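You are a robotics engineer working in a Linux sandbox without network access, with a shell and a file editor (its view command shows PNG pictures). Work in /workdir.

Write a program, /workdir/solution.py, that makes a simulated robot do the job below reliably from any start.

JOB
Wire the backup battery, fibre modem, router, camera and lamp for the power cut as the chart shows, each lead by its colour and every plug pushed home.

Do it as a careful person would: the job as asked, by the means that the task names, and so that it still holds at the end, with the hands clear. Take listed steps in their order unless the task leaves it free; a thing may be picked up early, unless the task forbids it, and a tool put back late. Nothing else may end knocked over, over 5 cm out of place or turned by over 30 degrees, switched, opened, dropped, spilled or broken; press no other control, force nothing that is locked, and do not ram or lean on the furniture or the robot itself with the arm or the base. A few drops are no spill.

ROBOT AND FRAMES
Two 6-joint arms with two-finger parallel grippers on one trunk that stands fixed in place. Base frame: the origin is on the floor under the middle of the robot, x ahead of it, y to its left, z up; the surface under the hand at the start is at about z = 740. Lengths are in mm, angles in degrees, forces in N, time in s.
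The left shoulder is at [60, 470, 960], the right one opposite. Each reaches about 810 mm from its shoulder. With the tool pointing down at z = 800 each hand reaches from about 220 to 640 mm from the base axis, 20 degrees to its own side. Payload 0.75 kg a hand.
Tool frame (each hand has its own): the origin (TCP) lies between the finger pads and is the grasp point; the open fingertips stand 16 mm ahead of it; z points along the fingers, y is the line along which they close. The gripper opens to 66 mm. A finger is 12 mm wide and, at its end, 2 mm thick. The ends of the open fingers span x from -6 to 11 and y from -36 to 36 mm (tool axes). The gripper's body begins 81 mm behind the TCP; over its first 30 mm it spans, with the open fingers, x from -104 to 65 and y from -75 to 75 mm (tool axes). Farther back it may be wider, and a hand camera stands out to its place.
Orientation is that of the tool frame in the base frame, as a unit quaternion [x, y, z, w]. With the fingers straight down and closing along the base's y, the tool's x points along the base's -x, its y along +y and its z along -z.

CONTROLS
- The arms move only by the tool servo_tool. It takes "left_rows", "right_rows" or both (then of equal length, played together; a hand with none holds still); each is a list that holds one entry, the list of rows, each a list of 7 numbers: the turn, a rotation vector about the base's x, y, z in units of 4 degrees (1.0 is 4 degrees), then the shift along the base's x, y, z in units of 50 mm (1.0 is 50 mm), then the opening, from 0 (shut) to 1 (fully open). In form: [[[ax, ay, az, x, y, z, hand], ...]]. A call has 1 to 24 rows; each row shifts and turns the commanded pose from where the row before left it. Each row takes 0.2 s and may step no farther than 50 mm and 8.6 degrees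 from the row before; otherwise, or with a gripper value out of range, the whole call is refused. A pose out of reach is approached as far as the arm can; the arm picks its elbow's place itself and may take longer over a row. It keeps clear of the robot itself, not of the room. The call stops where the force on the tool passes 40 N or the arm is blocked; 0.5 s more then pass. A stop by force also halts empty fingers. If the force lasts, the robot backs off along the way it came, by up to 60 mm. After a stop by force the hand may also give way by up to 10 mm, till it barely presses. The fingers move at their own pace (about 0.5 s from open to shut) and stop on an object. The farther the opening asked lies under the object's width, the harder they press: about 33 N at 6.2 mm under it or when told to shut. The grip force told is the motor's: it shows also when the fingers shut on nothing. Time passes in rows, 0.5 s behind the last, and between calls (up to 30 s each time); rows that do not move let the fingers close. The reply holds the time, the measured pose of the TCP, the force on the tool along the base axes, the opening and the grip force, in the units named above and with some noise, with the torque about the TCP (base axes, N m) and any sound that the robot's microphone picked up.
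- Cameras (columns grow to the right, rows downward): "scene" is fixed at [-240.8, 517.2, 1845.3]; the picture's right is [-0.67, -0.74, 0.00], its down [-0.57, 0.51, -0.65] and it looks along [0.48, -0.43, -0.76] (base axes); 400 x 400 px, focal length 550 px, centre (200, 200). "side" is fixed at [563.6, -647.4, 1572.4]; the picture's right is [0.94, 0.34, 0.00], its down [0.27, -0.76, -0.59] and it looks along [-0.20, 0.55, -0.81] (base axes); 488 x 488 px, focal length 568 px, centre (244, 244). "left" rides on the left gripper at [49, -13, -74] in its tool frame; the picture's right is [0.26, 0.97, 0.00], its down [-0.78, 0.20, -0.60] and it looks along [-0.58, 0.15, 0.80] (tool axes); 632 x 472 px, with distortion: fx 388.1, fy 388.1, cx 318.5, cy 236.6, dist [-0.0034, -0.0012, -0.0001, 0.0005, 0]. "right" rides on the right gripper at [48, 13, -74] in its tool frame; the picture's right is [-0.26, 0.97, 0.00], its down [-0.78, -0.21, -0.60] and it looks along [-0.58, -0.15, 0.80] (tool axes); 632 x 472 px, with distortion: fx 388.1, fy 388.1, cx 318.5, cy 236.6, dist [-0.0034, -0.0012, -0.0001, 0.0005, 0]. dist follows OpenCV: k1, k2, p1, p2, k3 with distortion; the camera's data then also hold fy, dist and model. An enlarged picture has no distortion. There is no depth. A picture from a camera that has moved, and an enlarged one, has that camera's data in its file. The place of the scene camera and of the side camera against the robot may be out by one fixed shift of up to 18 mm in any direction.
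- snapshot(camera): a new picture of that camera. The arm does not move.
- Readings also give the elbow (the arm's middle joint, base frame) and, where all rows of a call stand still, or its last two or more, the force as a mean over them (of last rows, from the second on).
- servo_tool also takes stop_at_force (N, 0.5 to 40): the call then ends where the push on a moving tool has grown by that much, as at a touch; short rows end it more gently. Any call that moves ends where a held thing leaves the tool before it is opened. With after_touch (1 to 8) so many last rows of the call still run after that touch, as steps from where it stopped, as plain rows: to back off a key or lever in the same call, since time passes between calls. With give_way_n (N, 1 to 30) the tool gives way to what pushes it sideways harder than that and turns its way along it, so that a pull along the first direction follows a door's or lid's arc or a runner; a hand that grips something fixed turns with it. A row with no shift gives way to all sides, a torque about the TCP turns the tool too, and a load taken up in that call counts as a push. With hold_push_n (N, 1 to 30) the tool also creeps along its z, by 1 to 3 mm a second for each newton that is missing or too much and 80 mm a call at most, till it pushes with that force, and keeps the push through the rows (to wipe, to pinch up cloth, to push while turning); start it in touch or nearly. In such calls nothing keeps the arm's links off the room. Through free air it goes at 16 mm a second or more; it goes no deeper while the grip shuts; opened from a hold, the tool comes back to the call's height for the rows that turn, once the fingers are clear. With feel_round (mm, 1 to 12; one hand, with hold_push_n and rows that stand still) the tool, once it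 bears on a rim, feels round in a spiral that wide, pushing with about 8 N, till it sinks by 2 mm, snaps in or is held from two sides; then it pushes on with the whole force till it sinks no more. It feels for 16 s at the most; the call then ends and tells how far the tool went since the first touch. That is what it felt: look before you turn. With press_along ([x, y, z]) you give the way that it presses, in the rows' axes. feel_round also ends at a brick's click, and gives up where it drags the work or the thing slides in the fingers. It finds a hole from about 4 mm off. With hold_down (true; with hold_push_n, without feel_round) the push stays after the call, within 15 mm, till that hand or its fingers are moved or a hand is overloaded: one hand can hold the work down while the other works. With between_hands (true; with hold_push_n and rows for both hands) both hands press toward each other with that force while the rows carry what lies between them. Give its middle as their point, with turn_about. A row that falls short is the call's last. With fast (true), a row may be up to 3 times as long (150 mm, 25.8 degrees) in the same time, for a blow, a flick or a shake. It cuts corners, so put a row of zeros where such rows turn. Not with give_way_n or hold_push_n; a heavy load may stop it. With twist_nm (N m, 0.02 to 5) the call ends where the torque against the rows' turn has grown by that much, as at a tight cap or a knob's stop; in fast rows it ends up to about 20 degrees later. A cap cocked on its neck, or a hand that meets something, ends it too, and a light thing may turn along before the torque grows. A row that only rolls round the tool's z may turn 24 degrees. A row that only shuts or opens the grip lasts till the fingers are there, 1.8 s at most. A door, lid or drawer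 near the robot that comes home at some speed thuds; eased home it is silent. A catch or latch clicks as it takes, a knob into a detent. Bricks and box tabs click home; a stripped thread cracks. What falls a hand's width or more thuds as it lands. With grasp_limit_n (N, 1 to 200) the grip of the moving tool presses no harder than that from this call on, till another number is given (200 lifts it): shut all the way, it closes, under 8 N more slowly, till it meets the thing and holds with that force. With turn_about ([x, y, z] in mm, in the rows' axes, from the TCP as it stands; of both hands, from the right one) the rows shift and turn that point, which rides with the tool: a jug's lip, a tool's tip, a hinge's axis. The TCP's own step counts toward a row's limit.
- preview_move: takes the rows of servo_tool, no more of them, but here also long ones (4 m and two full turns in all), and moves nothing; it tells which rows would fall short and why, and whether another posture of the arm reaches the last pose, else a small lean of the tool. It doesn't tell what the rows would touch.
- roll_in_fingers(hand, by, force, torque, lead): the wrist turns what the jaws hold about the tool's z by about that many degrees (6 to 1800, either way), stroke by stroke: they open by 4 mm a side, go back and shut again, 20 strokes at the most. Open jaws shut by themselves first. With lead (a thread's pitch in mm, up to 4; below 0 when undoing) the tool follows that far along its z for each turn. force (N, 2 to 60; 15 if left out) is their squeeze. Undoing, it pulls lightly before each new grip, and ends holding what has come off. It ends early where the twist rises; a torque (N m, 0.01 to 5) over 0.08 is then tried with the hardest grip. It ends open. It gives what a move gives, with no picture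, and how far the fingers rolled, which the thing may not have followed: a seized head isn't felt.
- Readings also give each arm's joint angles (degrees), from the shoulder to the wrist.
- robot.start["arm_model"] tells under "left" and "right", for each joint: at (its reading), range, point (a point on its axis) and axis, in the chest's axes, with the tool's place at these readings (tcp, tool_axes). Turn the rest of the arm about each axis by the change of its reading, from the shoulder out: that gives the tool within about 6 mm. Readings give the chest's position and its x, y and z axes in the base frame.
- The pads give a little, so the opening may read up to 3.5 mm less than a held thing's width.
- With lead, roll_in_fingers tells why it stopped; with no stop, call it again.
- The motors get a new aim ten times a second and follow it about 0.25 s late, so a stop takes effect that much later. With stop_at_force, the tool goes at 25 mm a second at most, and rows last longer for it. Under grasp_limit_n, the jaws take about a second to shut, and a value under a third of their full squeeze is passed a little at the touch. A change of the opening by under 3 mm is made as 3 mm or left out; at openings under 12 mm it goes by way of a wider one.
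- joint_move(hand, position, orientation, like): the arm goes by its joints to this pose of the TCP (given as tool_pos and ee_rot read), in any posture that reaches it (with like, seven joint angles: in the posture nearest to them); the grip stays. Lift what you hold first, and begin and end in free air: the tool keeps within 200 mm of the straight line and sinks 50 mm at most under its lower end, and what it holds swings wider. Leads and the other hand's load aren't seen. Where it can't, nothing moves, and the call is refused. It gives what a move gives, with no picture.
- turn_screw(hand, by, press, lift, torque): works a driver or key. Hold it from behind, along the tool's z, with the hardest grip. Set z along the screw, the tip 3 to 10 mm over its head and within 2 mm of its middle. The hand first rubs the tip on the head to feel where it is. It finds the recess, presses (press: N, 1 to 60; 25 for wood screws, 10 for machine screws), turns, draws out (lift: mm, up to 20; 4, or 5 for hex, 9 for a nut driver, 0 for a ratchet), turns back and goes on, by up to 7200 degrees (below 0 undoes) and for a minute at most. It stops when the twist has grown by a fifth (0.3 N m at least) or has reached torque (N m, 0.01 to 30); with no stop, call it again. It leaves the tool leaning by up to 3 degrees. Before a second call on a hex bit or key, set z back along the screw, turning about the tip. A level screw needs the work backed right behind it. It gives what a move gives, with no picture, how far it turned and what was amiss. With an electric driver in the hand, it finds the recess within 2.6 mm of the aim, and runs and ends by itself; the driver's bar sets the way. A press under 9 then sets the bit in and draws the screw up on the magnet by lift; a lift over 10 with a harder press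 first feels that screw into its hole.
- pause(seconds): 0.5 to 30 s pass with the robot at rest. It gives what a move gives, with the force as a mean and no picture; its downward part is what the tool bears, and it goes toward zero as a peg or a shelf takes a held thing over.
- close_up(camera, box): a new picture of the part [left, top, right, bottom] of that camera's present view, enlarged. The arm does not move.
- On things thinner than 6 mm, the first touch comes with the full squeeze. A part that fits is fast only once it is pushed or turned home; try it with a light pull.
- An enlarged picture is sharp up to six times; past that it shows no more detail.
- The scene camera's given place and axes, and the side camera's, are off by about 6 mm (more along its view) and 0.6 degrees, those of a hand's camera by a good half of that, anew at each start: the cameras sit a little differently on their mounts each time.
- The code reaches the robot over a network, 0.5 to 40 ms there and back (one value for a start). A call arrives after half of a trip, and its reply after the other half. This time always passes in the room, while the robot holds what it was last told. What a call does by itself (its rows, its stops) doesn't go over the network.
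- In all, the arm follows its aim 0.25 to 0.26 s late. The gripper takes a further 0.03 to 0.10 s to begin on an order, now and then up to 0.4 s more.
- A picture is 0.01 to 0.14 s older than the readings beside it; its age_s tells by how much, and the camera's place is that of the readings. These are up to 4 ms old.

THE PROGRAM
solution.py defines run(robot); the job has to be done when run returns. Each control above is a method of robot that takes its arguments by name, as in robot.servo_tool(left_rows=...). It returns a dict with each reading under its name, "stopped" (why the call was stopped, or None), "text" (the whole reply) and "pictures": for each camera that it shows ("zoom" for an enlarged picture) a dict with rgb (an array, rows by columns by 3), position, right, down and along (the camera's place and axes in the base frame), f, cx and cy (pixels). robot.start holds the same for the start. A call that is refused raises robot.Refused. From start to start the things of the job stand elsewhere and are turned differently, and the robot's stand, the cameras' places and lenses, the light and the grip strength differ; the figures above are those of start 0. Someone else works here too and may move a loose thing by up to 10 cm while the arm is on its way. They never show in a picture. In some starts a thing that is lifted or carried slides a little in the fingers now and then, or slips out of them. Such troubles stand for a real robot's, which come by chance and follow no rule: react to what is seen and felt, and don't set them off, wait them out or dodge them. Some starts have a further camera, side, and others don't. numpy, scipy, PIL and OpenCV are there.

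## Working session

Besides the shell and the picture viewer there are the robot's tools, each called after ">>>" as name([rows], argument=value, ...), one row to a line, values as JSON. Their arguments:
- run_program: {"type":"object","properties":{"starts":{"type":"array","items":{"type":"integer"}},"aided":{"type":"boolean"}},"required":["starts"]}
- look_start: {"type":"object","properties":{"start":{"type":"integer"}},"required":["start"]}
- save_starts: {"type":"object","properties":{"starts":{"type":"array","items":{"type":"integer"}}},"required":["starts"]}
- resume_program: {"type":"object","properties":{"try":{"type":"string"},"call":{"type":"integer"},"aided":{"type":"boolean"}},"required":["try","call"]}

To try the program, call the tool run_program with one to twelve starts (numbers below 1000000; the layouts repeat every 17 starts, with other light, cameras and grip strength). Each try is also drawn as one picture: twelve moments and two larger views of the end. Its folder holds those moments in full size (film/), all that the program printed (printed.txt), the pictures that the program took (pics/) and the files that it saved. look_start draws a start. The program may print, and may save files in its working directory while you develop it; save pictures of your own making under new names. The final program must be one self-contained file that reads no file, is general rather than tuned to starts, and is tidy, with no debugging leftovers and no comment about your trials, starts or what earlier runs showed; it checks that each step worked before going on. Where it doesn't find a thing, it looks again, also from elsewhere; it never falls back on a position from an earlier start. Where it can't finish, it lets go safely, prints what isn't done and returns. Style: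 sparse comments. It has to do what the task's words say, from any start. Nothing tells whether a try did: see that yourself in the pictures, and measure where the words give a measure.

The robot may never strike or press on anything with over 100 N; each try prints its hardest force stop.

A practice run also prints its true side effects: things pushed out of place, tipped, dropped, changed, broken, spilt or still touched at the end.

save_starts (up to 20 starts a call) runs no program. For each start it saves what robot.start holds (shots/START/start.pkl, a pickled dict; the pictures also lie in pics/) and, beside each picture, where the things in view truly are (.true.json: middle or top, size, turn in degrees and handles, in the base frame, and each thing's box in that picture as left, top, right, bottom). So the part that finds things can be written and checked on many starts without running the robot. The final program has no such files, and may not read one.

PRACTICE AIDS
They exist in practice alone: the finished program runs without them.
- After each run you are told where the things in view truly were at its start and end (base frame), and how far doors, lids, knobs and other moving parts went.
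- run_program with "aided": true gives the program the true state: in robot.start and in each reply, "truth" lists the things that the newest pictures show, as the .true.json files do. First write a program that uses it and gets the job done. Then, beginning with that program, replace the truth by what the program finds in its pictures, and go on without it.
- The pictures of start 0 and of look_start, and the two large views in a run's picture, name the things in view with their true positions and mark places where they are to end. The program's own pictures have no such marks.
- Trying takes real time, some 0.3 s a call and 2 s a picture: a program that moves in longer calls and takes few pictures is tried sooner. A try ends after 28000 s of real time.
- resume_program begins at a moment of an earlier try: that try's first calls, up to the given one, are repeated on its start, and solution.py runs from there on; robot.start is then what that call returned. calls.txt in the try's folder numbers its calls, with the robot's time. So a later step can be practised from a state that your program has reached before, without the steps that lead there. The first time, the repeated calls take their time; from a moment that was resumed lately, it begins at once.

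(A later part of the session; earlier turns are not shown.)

```bash
cd /workdir && cat src/e_table.py src/f_plan.py
```

```text
COLOURS = list(LEAD_LENGTHS)
UNSEEN, SHADED, BARE = -3, -2, -1
ROUNDING = 1.5
WOOD_TINT = np.float32([1, .58, .32])
HELD_SPREAD = np.array([1.2, .4, .7, 2, 3, 1.5])
SEATED_SPREAD = np.array([6, .5, .4, 1, 1, 1])
ZONE = (-278, -3, -500, 410)


def disc(radius):
    return cv2.getStructuringElement(cv2.MORPH_ELLIPSE, (2 * radius + 1,) * 2)


def zone_grid(height):
    x, y = np.meshgrid(np.arange(ZONE[0], ZONE[1]), np.arange(ZONE[2], ZONE[3]), indexing='ij')
    return np.stack([x, y, np.full(x.shape, height)], -1).astype(float)


def colourfulness(rgb, colour, wood):
    """Above zero where a pixel is more like a lead of that colour than like wood of that brightness."""
    red, green, blue = np.moveaxis(np.log(rgb + 8.), -1, 0)
    light = red - np.log(wood + 8.)
    if colour == 'black':
        return np.minimum(-light - .6, np.minimum(.5 + red - green, .5 + red - blue))
    if colour == 'white':
        return np.minimum(np.minimum(blue - red + .5, light - .1), np.minimum(.2 + red - green, .25 + red - blue))
    if colour == 'yellow':
        return np.minimum(np.minimum(green - blue - .65, .29 - abs(red - green)), light + .1)
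    if colour == 'red':
        return np.minimum(red - green - 1, light + .4)
    return np.minimum(blue - red - .35, blue - green) if colour == 'blue' else np.minimum(green - red - .2, green - blue)


def label_table(view, board, most_slant=1.5):
    """A picture as a map of the table at 1 mm a cell: the index of a lead's colour, BARE or UNSEEN."""
    grid = board.pose(zone_grid(5))
    rgb = view.sample(view.rgb, grid).astype(np.float32)
    free = 1 - view.finger_mask(1.5)
    for socket in board.filled:
        around = board.mouth(socket)(corners((-34, 0, -11, 11, -8, 8)))
        if view.camera.local(around)[:, 2].min() > 20:
            cv2.fillConvexPoly(free, cv2.convexHull(view.pixels(around).round().astype(np.int32)), 0)
    free[:2] = free[-2:] = free[:, :2] = free[:, -2:] = 0
    ray = grid - view.camera.p
    seen = (view.sample(free, grid) > 0) & (np.linalg.norm(ray, axis=-1) < most_slant * -ray[..., 2])
    seen &= grid[..., 0] > ROBOT_BODY[1] + 15
    red = rgb[..., 0] + 8
    wooden, wood = (seen & like_wood(rgb)).astype(np.float32), np.full(red.shape, view.wood + 8, np.float32)
    for size in (30, 9):
        wooden *= red > .6 * wood
        wood = (cv2.GaussianBlur(red * wooden, (0, 0), size) + wood * .02) / (cv2.GaussianBlur(wooden, (0, 0), size) + .02)
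    scores = np.array([colourfulness(rgb, colour, wood - 8) for colour in COLOURS])
    labels = np.where(seen, np.where(scores.max(0) > 0, scores.argmax(0), BARE), UNSEEN).astype(np.int8)
    contrast, black = np.linalg.norm(rgb - wood[..., None] * WOOD_TINT, axis=-1), labels == COLOURS.index('black')
    for index in range(len(COLOURS)):
        own = labels == index
        labels[own & (contrast < .5 * cv2.dilate(contrast * own, disc(2)))] = BARE
    labels[black & (cv2.dilate(((labels >= 0) & ~black).astype(np.uint8), disc(4)) > 0)] = SHADED
    return labels


def plug_template(kind, yaw, radius):
    """Weights for a plug seen from above, about the middle of its body: positive on it, negative around it."""
    length, width, _ = KINDS[kind].body
    x, y = np.mgrid[-radius:radius + 1, -radius:radius + 1]
    along, across = np.moveaxis(np.stack([x, y], -1) @ heading(yaw)[:2, :2], -1, 0)
    behind = -along - length / 2
    body = (abs(along) < length / 2) & (abs(across) < width / 2 + .5)
    tail = (behind >= 0) & (behind < 16) & (abs(across) < np.where(behind < 10, 3, 2))
    around = (abs(across) < width / 2 + 7) & (along < length / 2 + 14) & (behind < 12) & ~body & ~tail
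    around &= (along < 0) | (abs(across) > KINDS[kind].tip[1] / 2 + 1) | (along > length / 2 + KINDS[kind].tip[0] + 1)
    ahead = (along > length / 2 + 2) & (along < length / 2 + 16) & (abs(across) < 3)
    flanks = body & (abs(across) > 3)
    return (.75 * flanks / flanks.sum() + .25 * tail / tail.sum() - around / around.sum() - .1 * ahead / ahead.sum()).astype(np.float32)


Plug = namedtuple('Plug', 'score colour kind pose')


def find_plugs(labels, colour, board, radius=30):
    """The plugs of one colour on a map, best first, as poses of their body's front face."""
    own = labels == COLOURS.index(colour)
    doubtful = (labels == UNSEEN) | (labels >= 0) | ((labels == SHADED) & (colour == 'black'))
    evidence = np.pad(np.where(own, 1, .3 * doubtful).astype(np.float32), radius + 8, constant_values=.3)
    thick = cv2.morphologyEx(own.astype(np.uint8), cv2.MORPH_OPEN, disc(3))
    fullness = cv2.blur(thick.astype(np.float32), (13, 13))
    kinds, found = {socket.kind for socket in SOCKETS if socket.colour == colour}, []
    templates = {(kind, yaw): plug_template(kind, yaw, radius) for kind in kinds for yaw in range(-180, 180, 6)}
    for _ in range(12):
        row, column = np.unravel_index(fullness.argmax(), fullness.shape)
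        if fullness[row, column] < .4:
            break
        cv2.circle(fullness, (int(column), int(row)), 14, 0, -1)
        patch = evidence[row:row + 2 * radius + 17, column:column + 2 * radius + 17]
        matches = {key: cv2.minMaxLoc(cv2.matchTemplate(patch, template, cv2.TM_CCORR)) for key, template in templates.items()}
        (kind, yaw), (_, score, _, (right, down)) = max(matches.items(), key=lambda match: match[1][1])
        length, _, height = KINDS[kind].body
        middle = Pose([row + down - 8 + ZONE[0], column + right - 8 + ZONE[2], height / 2], heading(yaw))
        found.append(Plug(score, colour, kind, board.pose @ middle.shifted(middle.R[:, 0] * length / 2)))
    found.sort(key=lambda plug: -plug.score)
    return [plug for k, plug in enumerate(found) if plug.score > .5 and all(apart(plug, other) for other in found[:k])]


def apart(one, other):
    offset = other.pose.local(one.pose([-11, 0, 0])) + [11, 0, 0]
    return abs(offset[0]) > 19 or abs(offset[1]) > 10


def plug_parts(kind):
    """The vertices of a plug's body and of its boot; x points along the plug from the body's front face."""
    (length, width, height), rounding = KINDS[kind].body, ROUNDING
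    angles = np.linspace(0, 2 * np.pi, 32, endpoint=False) + .01
    ring = np.c_[0 * angles, np.cos(angles), np.sin(angles)]
    core = ring * (width / 2 - rounding) if KINDS[kind].round else np.sign(ring) * [0, width / 2 - rounding, height / 2 - rounding]
    body = [core + rounding * np.cos(slope) * ring + [end + way * rounding * (np.sin(slope) - 1), 0, 0]
            for end, way in ((0, 1), (-length, -1)) for slope in np.radians([0, 30, 60, 90])]
    return np.vstack(body), np.vstack([ring * 3.5 - [length, 0, 0], ring * 2.5 - [length + 10, 0, 0]])


def outline(view, pose, kind):
    """Points on a plug's visible outline, in its own frame, and the outward directions there in the picture."""
    parts = plug_parts(kind)
    pixels = [view.pixels(pose(part)).astype(np.float32) for part in parts]
    scale, points, normals = view.lens.focal[0] / view.camera.local(pose.p)[2], [], []
    for k, part in enumerate(parts):
        order = cv2.convexHull(pixels[k], returnPoints=False)[:, 0]
        order = np.r_[order, order[0]]
        steps = np.diff(pixels[k][order], axis=0)
        way = np.r_[0, np.cumsum(np.linalg.norm(steps, axis=1))]
        stops = np.arange(0, way[-1], .7 * scale)
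        places = np.transpose([np.interp(stops, way, coordinate) for coordinate in part[order].T])
        tangents = steps[np.searchsorted(way, stops, 'right') - 1]
        other = cv2.convexHull(pixels[1 - k])
        free = np.array([cv2.pointPolygonTest(other, tuple(pixel), True) < -.8 * scale for pixel in view.pixels(pose(places))])
        free &= places[:, 0] > -KINDS[kind].body[0] - 9
        points.append(places[free])
        normals.append(tangents[free, ::-1] * [1, -1])
    normals = np.vstack(normals)
    return np.vstack(points), normals / np.linalg.norm(normals, axis=1, keepdims=True), scale


def find_edges(view, pose, colour, kind, reach):
    """Looks across a plug's outline, up to reach mm, for the place where its colour ends."""
    points, normals, scale = outline(view, pose, kind)
    pixels, step = view.pixels(pose(points)), max(.08, .4 / scale)
    side = int(max(.5, 2 / scale) / step)
    offsets = np.arange(-int(reach / step) - side, int(reach / step) + side + 1) * step
    lines = (pixels[:, None] + normals[:, None] * offsets[:, None] * scale).astype(np.float32)
    hidden = cv2.remap(view.finger_mask(.3, (1, -1) if colour == 'black' else (1,)), lines, None, cv2.INTER_NEAREST, borderValue=1)
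    profiles = cv2.remap(cv2.GaussianBlur(view.rgb.astype(np.float32), (0, 0), max(.7, .12 * scale)), lines, None, cv2.INTER_LINEAR)
    likeness = np.tanh(colourfulness(profiles, colour, view.wood) / .25)
    slope = np.linalg.norm(np.gradient(np.sqrt(profiles + 8), axis=1), axis=2)
    drop = likeness[:, :-2 * side] - likeness[:, 2 * side:]
    drop[likeness[:, :-2 * side] < -.3] = 0
    merit = np.clip(drop, 0, .8) * slope[:, side:-side] * (1 - .5 * (offsets[side:-side] / reach) ** 2)
    rows, best = np.arange(len(points)), merit.argmax(1) + side
    visible = hidden[:, len(offsets) // 2] == 0
    found = visible & (drop[rows, best - side] > .35) & (hidden[rows, best] == 0)
    before, peak, after = (slope[rows, best + k] for k in (-1, 0, 1))
    shift = offsets[best] + step * np.clip((before - after) / (2 * np.minimum(before + after - 2 * peak, -1e-6)), -1, 1)
    return points[found], normals[found] / scale, (pixels + normals * shift[:, None] * scale)[found], visible.sum()


def fit_plug(views, plug, spread, reaches=(4, 2.5, 1.5, .8), first_change=np.zeros(6)):
    """Fits a plug's outline in the pictures. Spread tells how well it is known beforehand (mm and degrees about its
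    middle); the new score is the share of its outline that is seen in place."""
    middle, change = Pose([-KINDS[plug.kind].body[0] / 2, 0, 0], np.eye(3)), np.zeros(6)

    def moved(change):
        return plug.pose @ middle.varied(first_change + change) @ middle.inverse()

    def gaps(change):
        pose = moved(change)
        return [((view.pixels(pose(points)) - places) * normals).sum(1) for view, (points, normals, places, _) in zip(views, edges)]

    def misses(change):
        errors = np.concatenate(gaps(change)) / (.2 * reach)
        return np.r_[.5 * errors / np.sqrt(1 + errors ** 2), change / spread]

    for reach in reaches:
        edges = [find_edges(view, moved(change), plug.colour, plug.kind, reach) for view in views]
        change = least_squares(misses, change, x_scale=spread, xtol=1e-3, ftol=1e-4).x
    score = min((abs(gap) < .45).sum() / max(edge[3], 20) for gap, edge in zip(gaps(change), edges))
    show_fit(views, plug._replace(score=score, pose=moved(change)), first_change + change, edges)  #D
    return plug._replace(score=score, pose=moved(change))


def fit_held(view, plug):
    """Fits a plug between the fingers, where it may sit askew or have slid."""
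    best = plug._replace(score=-1)
    for shift, pitch in ((0, 0), (3, 0), (-3, 0), (0, 10), (0, -10)):
        if best.score < .9:
            other = fit_plug([view], best, HELD_SPREAD, (3, 2, 1.2, .8), np.array([shift, 0, 0, 0, pitch, 0]))
            best = other if other.score > best.score + .06 else best
    return best


# back: from the plug's front to the fingertips; rise: their height over its underside; flip: 180 to face the cable
Hold = namedtuple('Hold', 'back pitch roll rise flip play')
# spot: where to lay the plug instead of plugging it in; foot: where to lay the far plug if the whole lead is lifted
Plan = namedtuple('Plan', 'cost arm plug hold socket spot foot', defaults=(None, None))
FINGERTIP = np.array([3.5, 0, 16])
FIRM_HOLDS = [Hold(back, pitch, roll, .7, 0, play) for back in (12, 9, 16) for pitch in (25, 20, 30, 15, 35, 40, 45)
              for roll in (0, -10, 10) for play in (6, 3)]
PLAIN_HOLDS = [hold for hold in FIRM_HOLDS if (hold.back, hold.roll, hold.play) == (12, 0, 6)]
LOOSE_HOLDS = [Hold(back, pitch, roll, rise, flip, play)
               for back, rise in ((12, .7), (5, .7), (18, .7), (12, 4.3), (30, .3), (42, 0)) for pitch in (10, -10, 30)
               for roll in (0, -15, 15, -30, 30) for flip in (0, 180) for play in (6, 3)]
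REACH_ACROSS = 105
MOST_STRIKES = 3


def held_width(kind, hold):
    length, width, _ = KINDS[kind].body
    return width if hold.back < length + 3 else 6 if hold.back < length + 14 else 4


def opening_for(kind, hold):
    return held_width(kind, hold) + 2 * hold.play


def grasp_pose(plug, hold):
    """The tool's pose for a hold on a plug that lies on the table."""
    forward, height = plug.pose.R[:, 0], KINDS[plug.kind].body[2]
    slope = np.degrees(np.arcsin(forward[2])) * (hold.back < 25) * (-1 if hold.flip else 1)
    axes = hand_axes(plug.pose.yaw + hold.flip, hold.pitch + slope, hold.roll)
    above = hold.rise + 5 * abs(axes[2, 0]) + opening_for(plug.kind, hold) / 2 * abs(axes[2, 1])
    return Pose(plug.pose([-hold.back, 0, 0]) + UP * (above - height / 2) - axes @ FINGERTIP, axes)


def nominal_in_hand(kind, hold):
    """A plug's pose in the tool's frame once the fingers have squared it."""
    plug = Plug(1, None, kind, Pose(np.zeros(3), np.eye(3)))
    return grasp_pose(plug, hold._replace(roll=0)).inverse()


def gate_pose(arm, mouth, in_hand):
    """The tool's pose before a socket from which the camera sees its mouth, and the held plug against the bare board."""
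    behind, _, above = in_hand.local(arm.mount.p)
    rise = np.clip(75 * (above - 5) / -behind - 26, -5, 20)
    return (mouth @ in_hand.inverse()).shifted(mouth.R @ [-75, -17 * arm.sign, rise])


def backed_off(tool, distance):
    return tool.shifted(-tool.R[:, 2] * distance)


def cheapest(plans):
    return min(filter(None, plans), key=lambda plan: plan.cost, default=None)


class Planner:
    """Chooses from the map of the table what to do next, with which arm and by which hold."""

    def __init__(self, board):
        self.board, self.labels, self.known = board, None, {}
        self.setbacks, self.steps, self.strikes, self.on_top = [], Counter(), Counter(), None

    def cells(self, image, points, outside=UNSEEN):
        index = (self.board.pose.local(points)[..., :2] - ZONE[0::2]).round().astype(int)
        inside = ((index >= 0) & (index < image.shape)).all(-1)
        index = np.clip(index, 0, np.array(image.shape) - 1)
        return np.where(inside, image[index[..., 0], index[..., 1]], outside)

    def patch(self, pose, along, across):
        x, y = np.meshgrid(np.arange(*along), np.r_[np.arange(*across), -np.arange(*across)], indexing='ij')
        return self.cells(self.labels, pose(np.stack([x, y, 0 * x], -1)))

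    def lying(self, plug, x, y, yaw):
        return self.board.pose @ Pose([x, y, KINDS[plug.kind].body[2] / 2], heading(yaw))

    def clutter(self, plug, hold):
        """The area of other cables that the fingers would land on or pinch."""
        half, own = held_width(plug.kind, hold) / 2, COLOURS.index(plug.colour)
        on_top, middle, beside = (self.patch(plug.pose, (-hold.back - 6, -hold.back + 7), across)
                                  for across in ((.5, half - 1), (.5, half + 3), (half + 3, half + hold.play + 3.5)))
        area = ((middle >= 0) & (middle != own)).sum() + (beside >= 0).sum()
        if hold.rise > 4:
            area = .15 * area + 2 * ((on_top >= 0) & (on_top != own)).sum()
        return area + (300 if (on_top == own).mean() < .25 else 0)

    def strain(self, arm, tools, opening, needed=3., own=None):
        """A cost for poses near the arm's limits or near an obstacle; infinite if there is no room."""
        slack = min(arm.slack(tool) for tool in tools)
        room = min(clearance(self.board, tool, opening, own=own) for tool in tools) if slack > 0 else 0
        return np.inf if slack <= 0 or room < needed else max(0, 12 - slack) + max(0, 7 - room)

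    def plugging_strain(self, arm, socket, hold):
        key = arm.side, socket, hold.back, hold.pitch, frozenset(self.board.filled)
            mouth, in_hand = self.board.mouth(socket), nominal_in_hand(socket.kind, hold)
            home = mouth @ in_hand.inverse()
            ways = [home, home.shifted(mouth.R[:, 0] * -30), gate_pose(arm, mouth, in_hand)]
            self.known[key] = self.strain(arm, ways, KINDS[socket.kind].body[1] + 6, 1.5, socket)

    def picking_strain(self, arm, plug, hold):
        tool = grasp_pose(plug, hold)
        ways = [tool, backed_off(tool, 30), backed_off(tool, 30).shifted(UP * 30)]
        return self.strain(arm, ways, opening_for(plug.kind, hold))

    def convenient(self, spot, socket):
        """Whether some arm can take a plug from a spot to its socket with room to spare, even if it lies a little turned."""
        key = socket, *spot.p.round(), round(spot.yaw), frozenset(self.board.filled)
            plugs = [Plug(1, socket.colour, socket.kind, spot.varied(np.r_[0, 0, 0, 0, 0, yaw])) for yaw in (0, -15, 15)]
            self.known[key] = any(self.plugging_strain(arm, socket, hold) < 12
                                  and all(self.picking_strain(arm, plug, hold) < 8 for plug in plugs)
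                                  for arm in self.board.arms for hold in PLAIN_HOLDS)

    def penalty(self, socket, arm, hold):
        """A cost for doing again what has failed before."""
        return sum(8 * ((failed.arm, failed.hold.back) == (arm, hold.back)) + 4 * (failed.hold.pitch == hold.pitch)
                   for failed in self.setbacks if failed.socket == socket)

    def ranked(self, plug, socket, arms, holds, awkwardness):
        """Arms and holds with what they cost before the reach is checked, cheapest first."""
        clutter, options = {}, []
        for arm, hold in itertools.product(arms, holds):
            key = hold.back, hold.rise, hold.play
            if key not in clutter:
                clutter[key] = self.clutter(plug, hold)
            options.append((awkwardness(hold) + clutter[key] / 2 + self.penalty(socket, arm, hold), arm, hold))
        return sorted(options, key=lambda option: option[0])

    def direct(self, plug, socket, arms, limit=35.):
        """A plan to take a plug straight to its socket."""
        def awkwardness(hold):
            return abs(hold.back - 12) + abs(hold.pitch - 25) / 3 + abs(hold.roll) + 6 - hold.play

        holds = [hold for hold in FIRM_HOLDS if KINDS[plug.kind].round or not hold.roll]
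        best = Plan(limit, None, plug, None, socket)
        for cost, arm, hold in self.ranked(plug, socket, arms, holds, awkwardness):
            cost += self.plugging_strain(arm, socket, hold) if cost < best.cost else 0
            cost += self.picking_strain(arm, plug, hold) if cost < best.cost else 0
            if cost < best.cost:
                best = best._replace(cost=cost, arm=arm, hold=hold)
        return best if best.arm else None

    def loose_holds(self, plug, socket, arm, flips=(0, 180)):
        """The best few plans for taking a plug that is only to be moved, cheapest first."""
        def awkwardness(hold):
            return (abs(hold.back - 12) / 3 + abs(hold.pitch - 15) / 8 + abs(hold.roll) / 4 + hold.rise * 2 + hold.flip / 30
                    + 6 - hold.play)

        ranked = self.ranked(plug, socket, [arm], [hold for hold in LOOSE_HOLDS if hold.flip in flips], awkwardness)
        plans = (Plan(cost + self.picking_strain(arm, plug, hold), arm, plug, hold, socket) for cost, _, hold in ranked)
        return sorted(itertools.islice((plan for plan in plans if plan.cost < np.inf), 8), key=lambda plan: plan.cost)

    def put_at(self, plans, spot):
        """The cheapest of some plans when the plug is to be laid down at a spot."""
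        for plan in plans:
            strain = self.picking_strain(plan.arm, plan.plug._replace(pose=spot), plan.hold)
            if strain < 8:
                return plan._replace(cost=plan.cost + strain, spot=spot, foot=None)
        return None

    def spots(self, plug, socket):
        """Free places for a plug with a cost for each, cheapest first."""
        own, start, mouth = COLOURS.index(plug.colour), self.board.pose.inverse() @ plug.pose, self.board.mouth(socket)
        anchors = [self.board.mouth(other)([-35, 0, 0]) for other in self.plugged(plug.colour)]
        places = []
        for x, y, yaw in itertools.product(range(-190, -60, 15), range(-400, 360, 20), range(-90, 91, 30)):
            spot, moved = self.lying(plug, x, y, yaw), np.hypot(x - start.p[0], y - start.p[1])
            taut = any(np.linalg.norm(spot([-35, 0, 0]) - anchor) > LEAD_LENGTHS[plug.colour] - 115 for anchor in anchors)
            if 25 < moved < 420 and not taut:
                cells, turned = self.patch(spot, (-40, 20, 2), (1, 22, 2)), abs((yaw - start.yaw + 180) % 360 - 180)
                crowding = ((cells >= 0) & (cells != own)).sum() / 3 + (cells == UNSEEN).mean() * 20
                places.append((crowding + moved / 25 + turned / 15 + np.linalg.norm(spot.p - mouth.p) / 50, spot))
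        return sorted(places, key=lambda place: place[0])

    def shifting(self, plans):
        """Completes one of some plans for taking a plug with a place nearby where it is easy to take."""
        for cost, spot in self.spots(plans[0].plug, plans[0].socket) if plans else []:
            plan = self.put_at(plans, spot)
            if plan and self.convenient(spot, plan.socket):
                return plan._replace(cost=plan.cost + cost)
        return None

    def lanes(self, plan):
        """Where an arm can lay a lead out toward the other side: a cost, the held plug's place and the far plug's."""
        span, way = LEAD_LENGTHS[plan.plug.colour], -plan.arm.sign
        others = ((self.labels >= 0) & (self.labels != COLOURS.index(plan.plug.colour))).astype(np.float32)
        crowding = 100 * (cv2.blur(others, (49, 35)) + cv2.blur(others, (97, 67)))
        middle, last = (place_of(plan.socket) + place_of(mate_of(plan.socket))) / 2, way * REACH_ACROSS - self.board.pose.p[1]
        lanes = []
        for x, y, slant in itertools.product(range(-210, -109, 10), range(-420, 361, 20), range(-60, 61, 20)):
            slack = max(0, way * (y - last) + span)
            end = np.array([x + slant + .5 * slack, y + way * (span - slack)])
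            if slack < 240 and -210 <= end[0] <= -100 and -420 < end[1] < 360:
                spot, foot = self.lying(plan.plug, *end, way * (90 - min(slack / 2, 70))), self.lying(plan.plug, x, y, -90 * way)
                cost = self.cells(crowding, [spot([-12, 0, 0]), foot([-20, 0, 0])], 50).sum() + slack / 4
                lanes.append((cost + (abs(x + 160) + abs(end[0] + 160)) / 30 + abs(y + way * span / 2 - middle) / 30, spot, foot))
        return sorted(lanes, key=lambda lane: lane[0])

    def laying(self, plans):
        """Completes one of some plans for taking a plug with a lane for its whole lead."""
        for cost, spot, foot in self.lanes(plans[0]) if plans else []:
            socket = plans[0].socket
            near, far = sorted((socket, mate_of(socket)), key=lambda end: plans[0].arm.sign * place_of(end))
            plan = self.convenient(foot, far) and self.convenient(spot, near) and self.put_at(plans, spot)
            if plan:
                failures = sum(failed.socket == socket for failed in self.setbacks)
                return plan._replace(cost=plan.cost + cost + 35 * (near.kind != socket.kind) + 10 * failures, foot=foot)
        return None

    def regrips(self, plug, socket):
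        """Plans for taking hold of a plug in its socket, cheapest first."""
        plans = [Plan(self.plugging_strain(arm, socket, hold) + abs(hold.pitch - 25) / 3 + self.penalty(socket, arm, hold),
                      arm, plug, hold, socket) for arm in self.board.arms for hold in PLAIN_HOLDS]
        return sorted((plan for plan in plans if plan.cost < np.inf), key=lambda plan: plan.cost)

    def plugged(self, colour):
        return [socket for socket in SOCKETS if socket.colour == colour and socket in self.board.filled]

    def pairs(self, colour):
        """A lead's plugs on the table with the sockets that they are meant for, from left to right."""
        sockets = [socket for socket in SOCKETS if socket.colour == colour and socket not in self.board.filled]
        plugs = find_plugs(self.labels, colour, self.board)[:len(sockets)]
        if len({socket.kind for socket in sockets}) == 2:
            plugs.sort(key=lambda plug: -(self.patch(plug.pose, (-22, 0), (.5, 10)) == COLOURS.index(colour)).sum())
            sockets = sockets if len(plugs) == 2 else [socket for socket in sockets for plug in plugs if plug.kind == socket.kind]
        elif len(plugs) == len(sockets):
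            plugs.sort(key=lambda plug: -plug.pose.p[1])
        else:
            sockets = sockets[::1 if plugs and plugs[0].pose.yaw > 0 else -1]
        return [(plug._replace(kind=socket.kind), socket) for plug, socket in zip(plugs, sockets)]

    def unbroken(self, plugs):
        """Whether the map shows a lead all the way from plug to plug, so that nothing lies over it."""
        own = (self.labels == COLOURS.index(plugs[0].colour)) | (self.labels == SHADED) & (plugs[0].colour == 'black')
        first, second = self.cells(cv2.connectedComponents(own.astype(np.uint8))[1], [plug.pose([-12, 0, 0]) for plug in plugs])
        return first == second > 0

    def first_end(self, colour, pairs):
        """Lays a lead out afresh unless it lies on top, the right way round and with both plugs easy to take."""
        plugs, arms = [plug for plug, _ in pairs], self.board.arms
        plans = [self.direct(plug, socket, arms) for plug, socket in pairs]
        easy = len(plugs) == 2 and self.unbroken(plugs) and all(plan and plan.cost < 18 for plan in plans)
        backward = len(plugs) == 2 and plugs[0].pose.p[1] < plugs[1].pose.p[1] and self.steps[colour] < 8
        if backward or self.strikes[colour] >= MOST_STRIKES or not (easy or colour == self.on_top):
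            return cheapest(self.laying(self.loose_holds(plug, socket, arm, [0])) for plug, socket in pairs for arm in arms)

        def with_drag(plan):
            spans = [np.linalg.norm(plug.pose.p - self.board.mouth(plan.socket).p) for plug in plugs if plug is not plan.plug]
            return plan._replace(cost=plan.cost + sum(abs(span + 85 - LEAD_LENGTHS[colour]) / 15 for span in spans))
        return cheapest(with_drag(plan) for plan in plans if plan)

    def plan_for(self, colour):
        """The next step with a lead. If its second plug keeps failing, the first is pulled out to begin anew."""
        pairs, plugged, arms = self.pairs(colour), self.plugged(colour), self.board.arms
        print('   lead', colour, self.strikes[colour], [(round(plug.score, 2), plug.kind, *self.board.pose.local(plug.pose.p)[:2].round().tolist(), round(plug.pose.yaw)) for plug, _ in pairs])  #D
        if not plugged:
            plan = self.first_end(colour, pairs)
        elif self.strikes[colour] < MOST_STRIKES:
            plan = cheapest(self.direct(plug, socket, arms) for plug, socket in pairs)
        else:
            regrips = self.regrips(Plug(1, colour, plugged[0].kind, self.board.mouth(plugged[0])), plugged[0])
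            plan = cheapest(self.laying([plan for plan in regrips if plan.arm is arm]) for arm in arms)
        return plan or cheapest(self.shifting(self.loose_holds(plug, socket, arm)) for plug, socket in pairs for arm in arms)

    def next_plan(self):
        """Finishes a lead before the next, and takes those near the board before loops hang over them."""
        def begun(colour):
            return colour == self.on_top or bool(self.plugged(colour))

        def turn_of(colour):
            rows = np.r_[0, np.nonzero(self.labels == COLOURS.index(colour))[0]]
            return self.steps[colour] // 12, not begun(colour), -np.percentile(rows, 70)

        for colour in sorted((colour for colour in COLOURS if len(self.plugged(colour)) < 2), key=turn_of):
            plan = self.plan_for(colour)
            if plan or begun(colour):
                self.steps[colour] += 1
                self.strikes[colour] += 1
                self.on_top = colour if colour == self.on_top else None
                return plan
        return None

    def revised(self, plan, plug):
        """A plan of the same sort for a plug that has been seen from close by."""
        arm, socket = plan.arm, plan.socket
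        if plan.foot:
            return self.laying(self.loose_holds(plug, socket, arm, [0]))
        ready = plan.spot is None or self.plugged(plug.colour) or plug.colour == self.on_top
        return ready and self.direct(plug, socket, [arm], 42) or self.shifting(self.loose_holds(plug, socket, arm))
```

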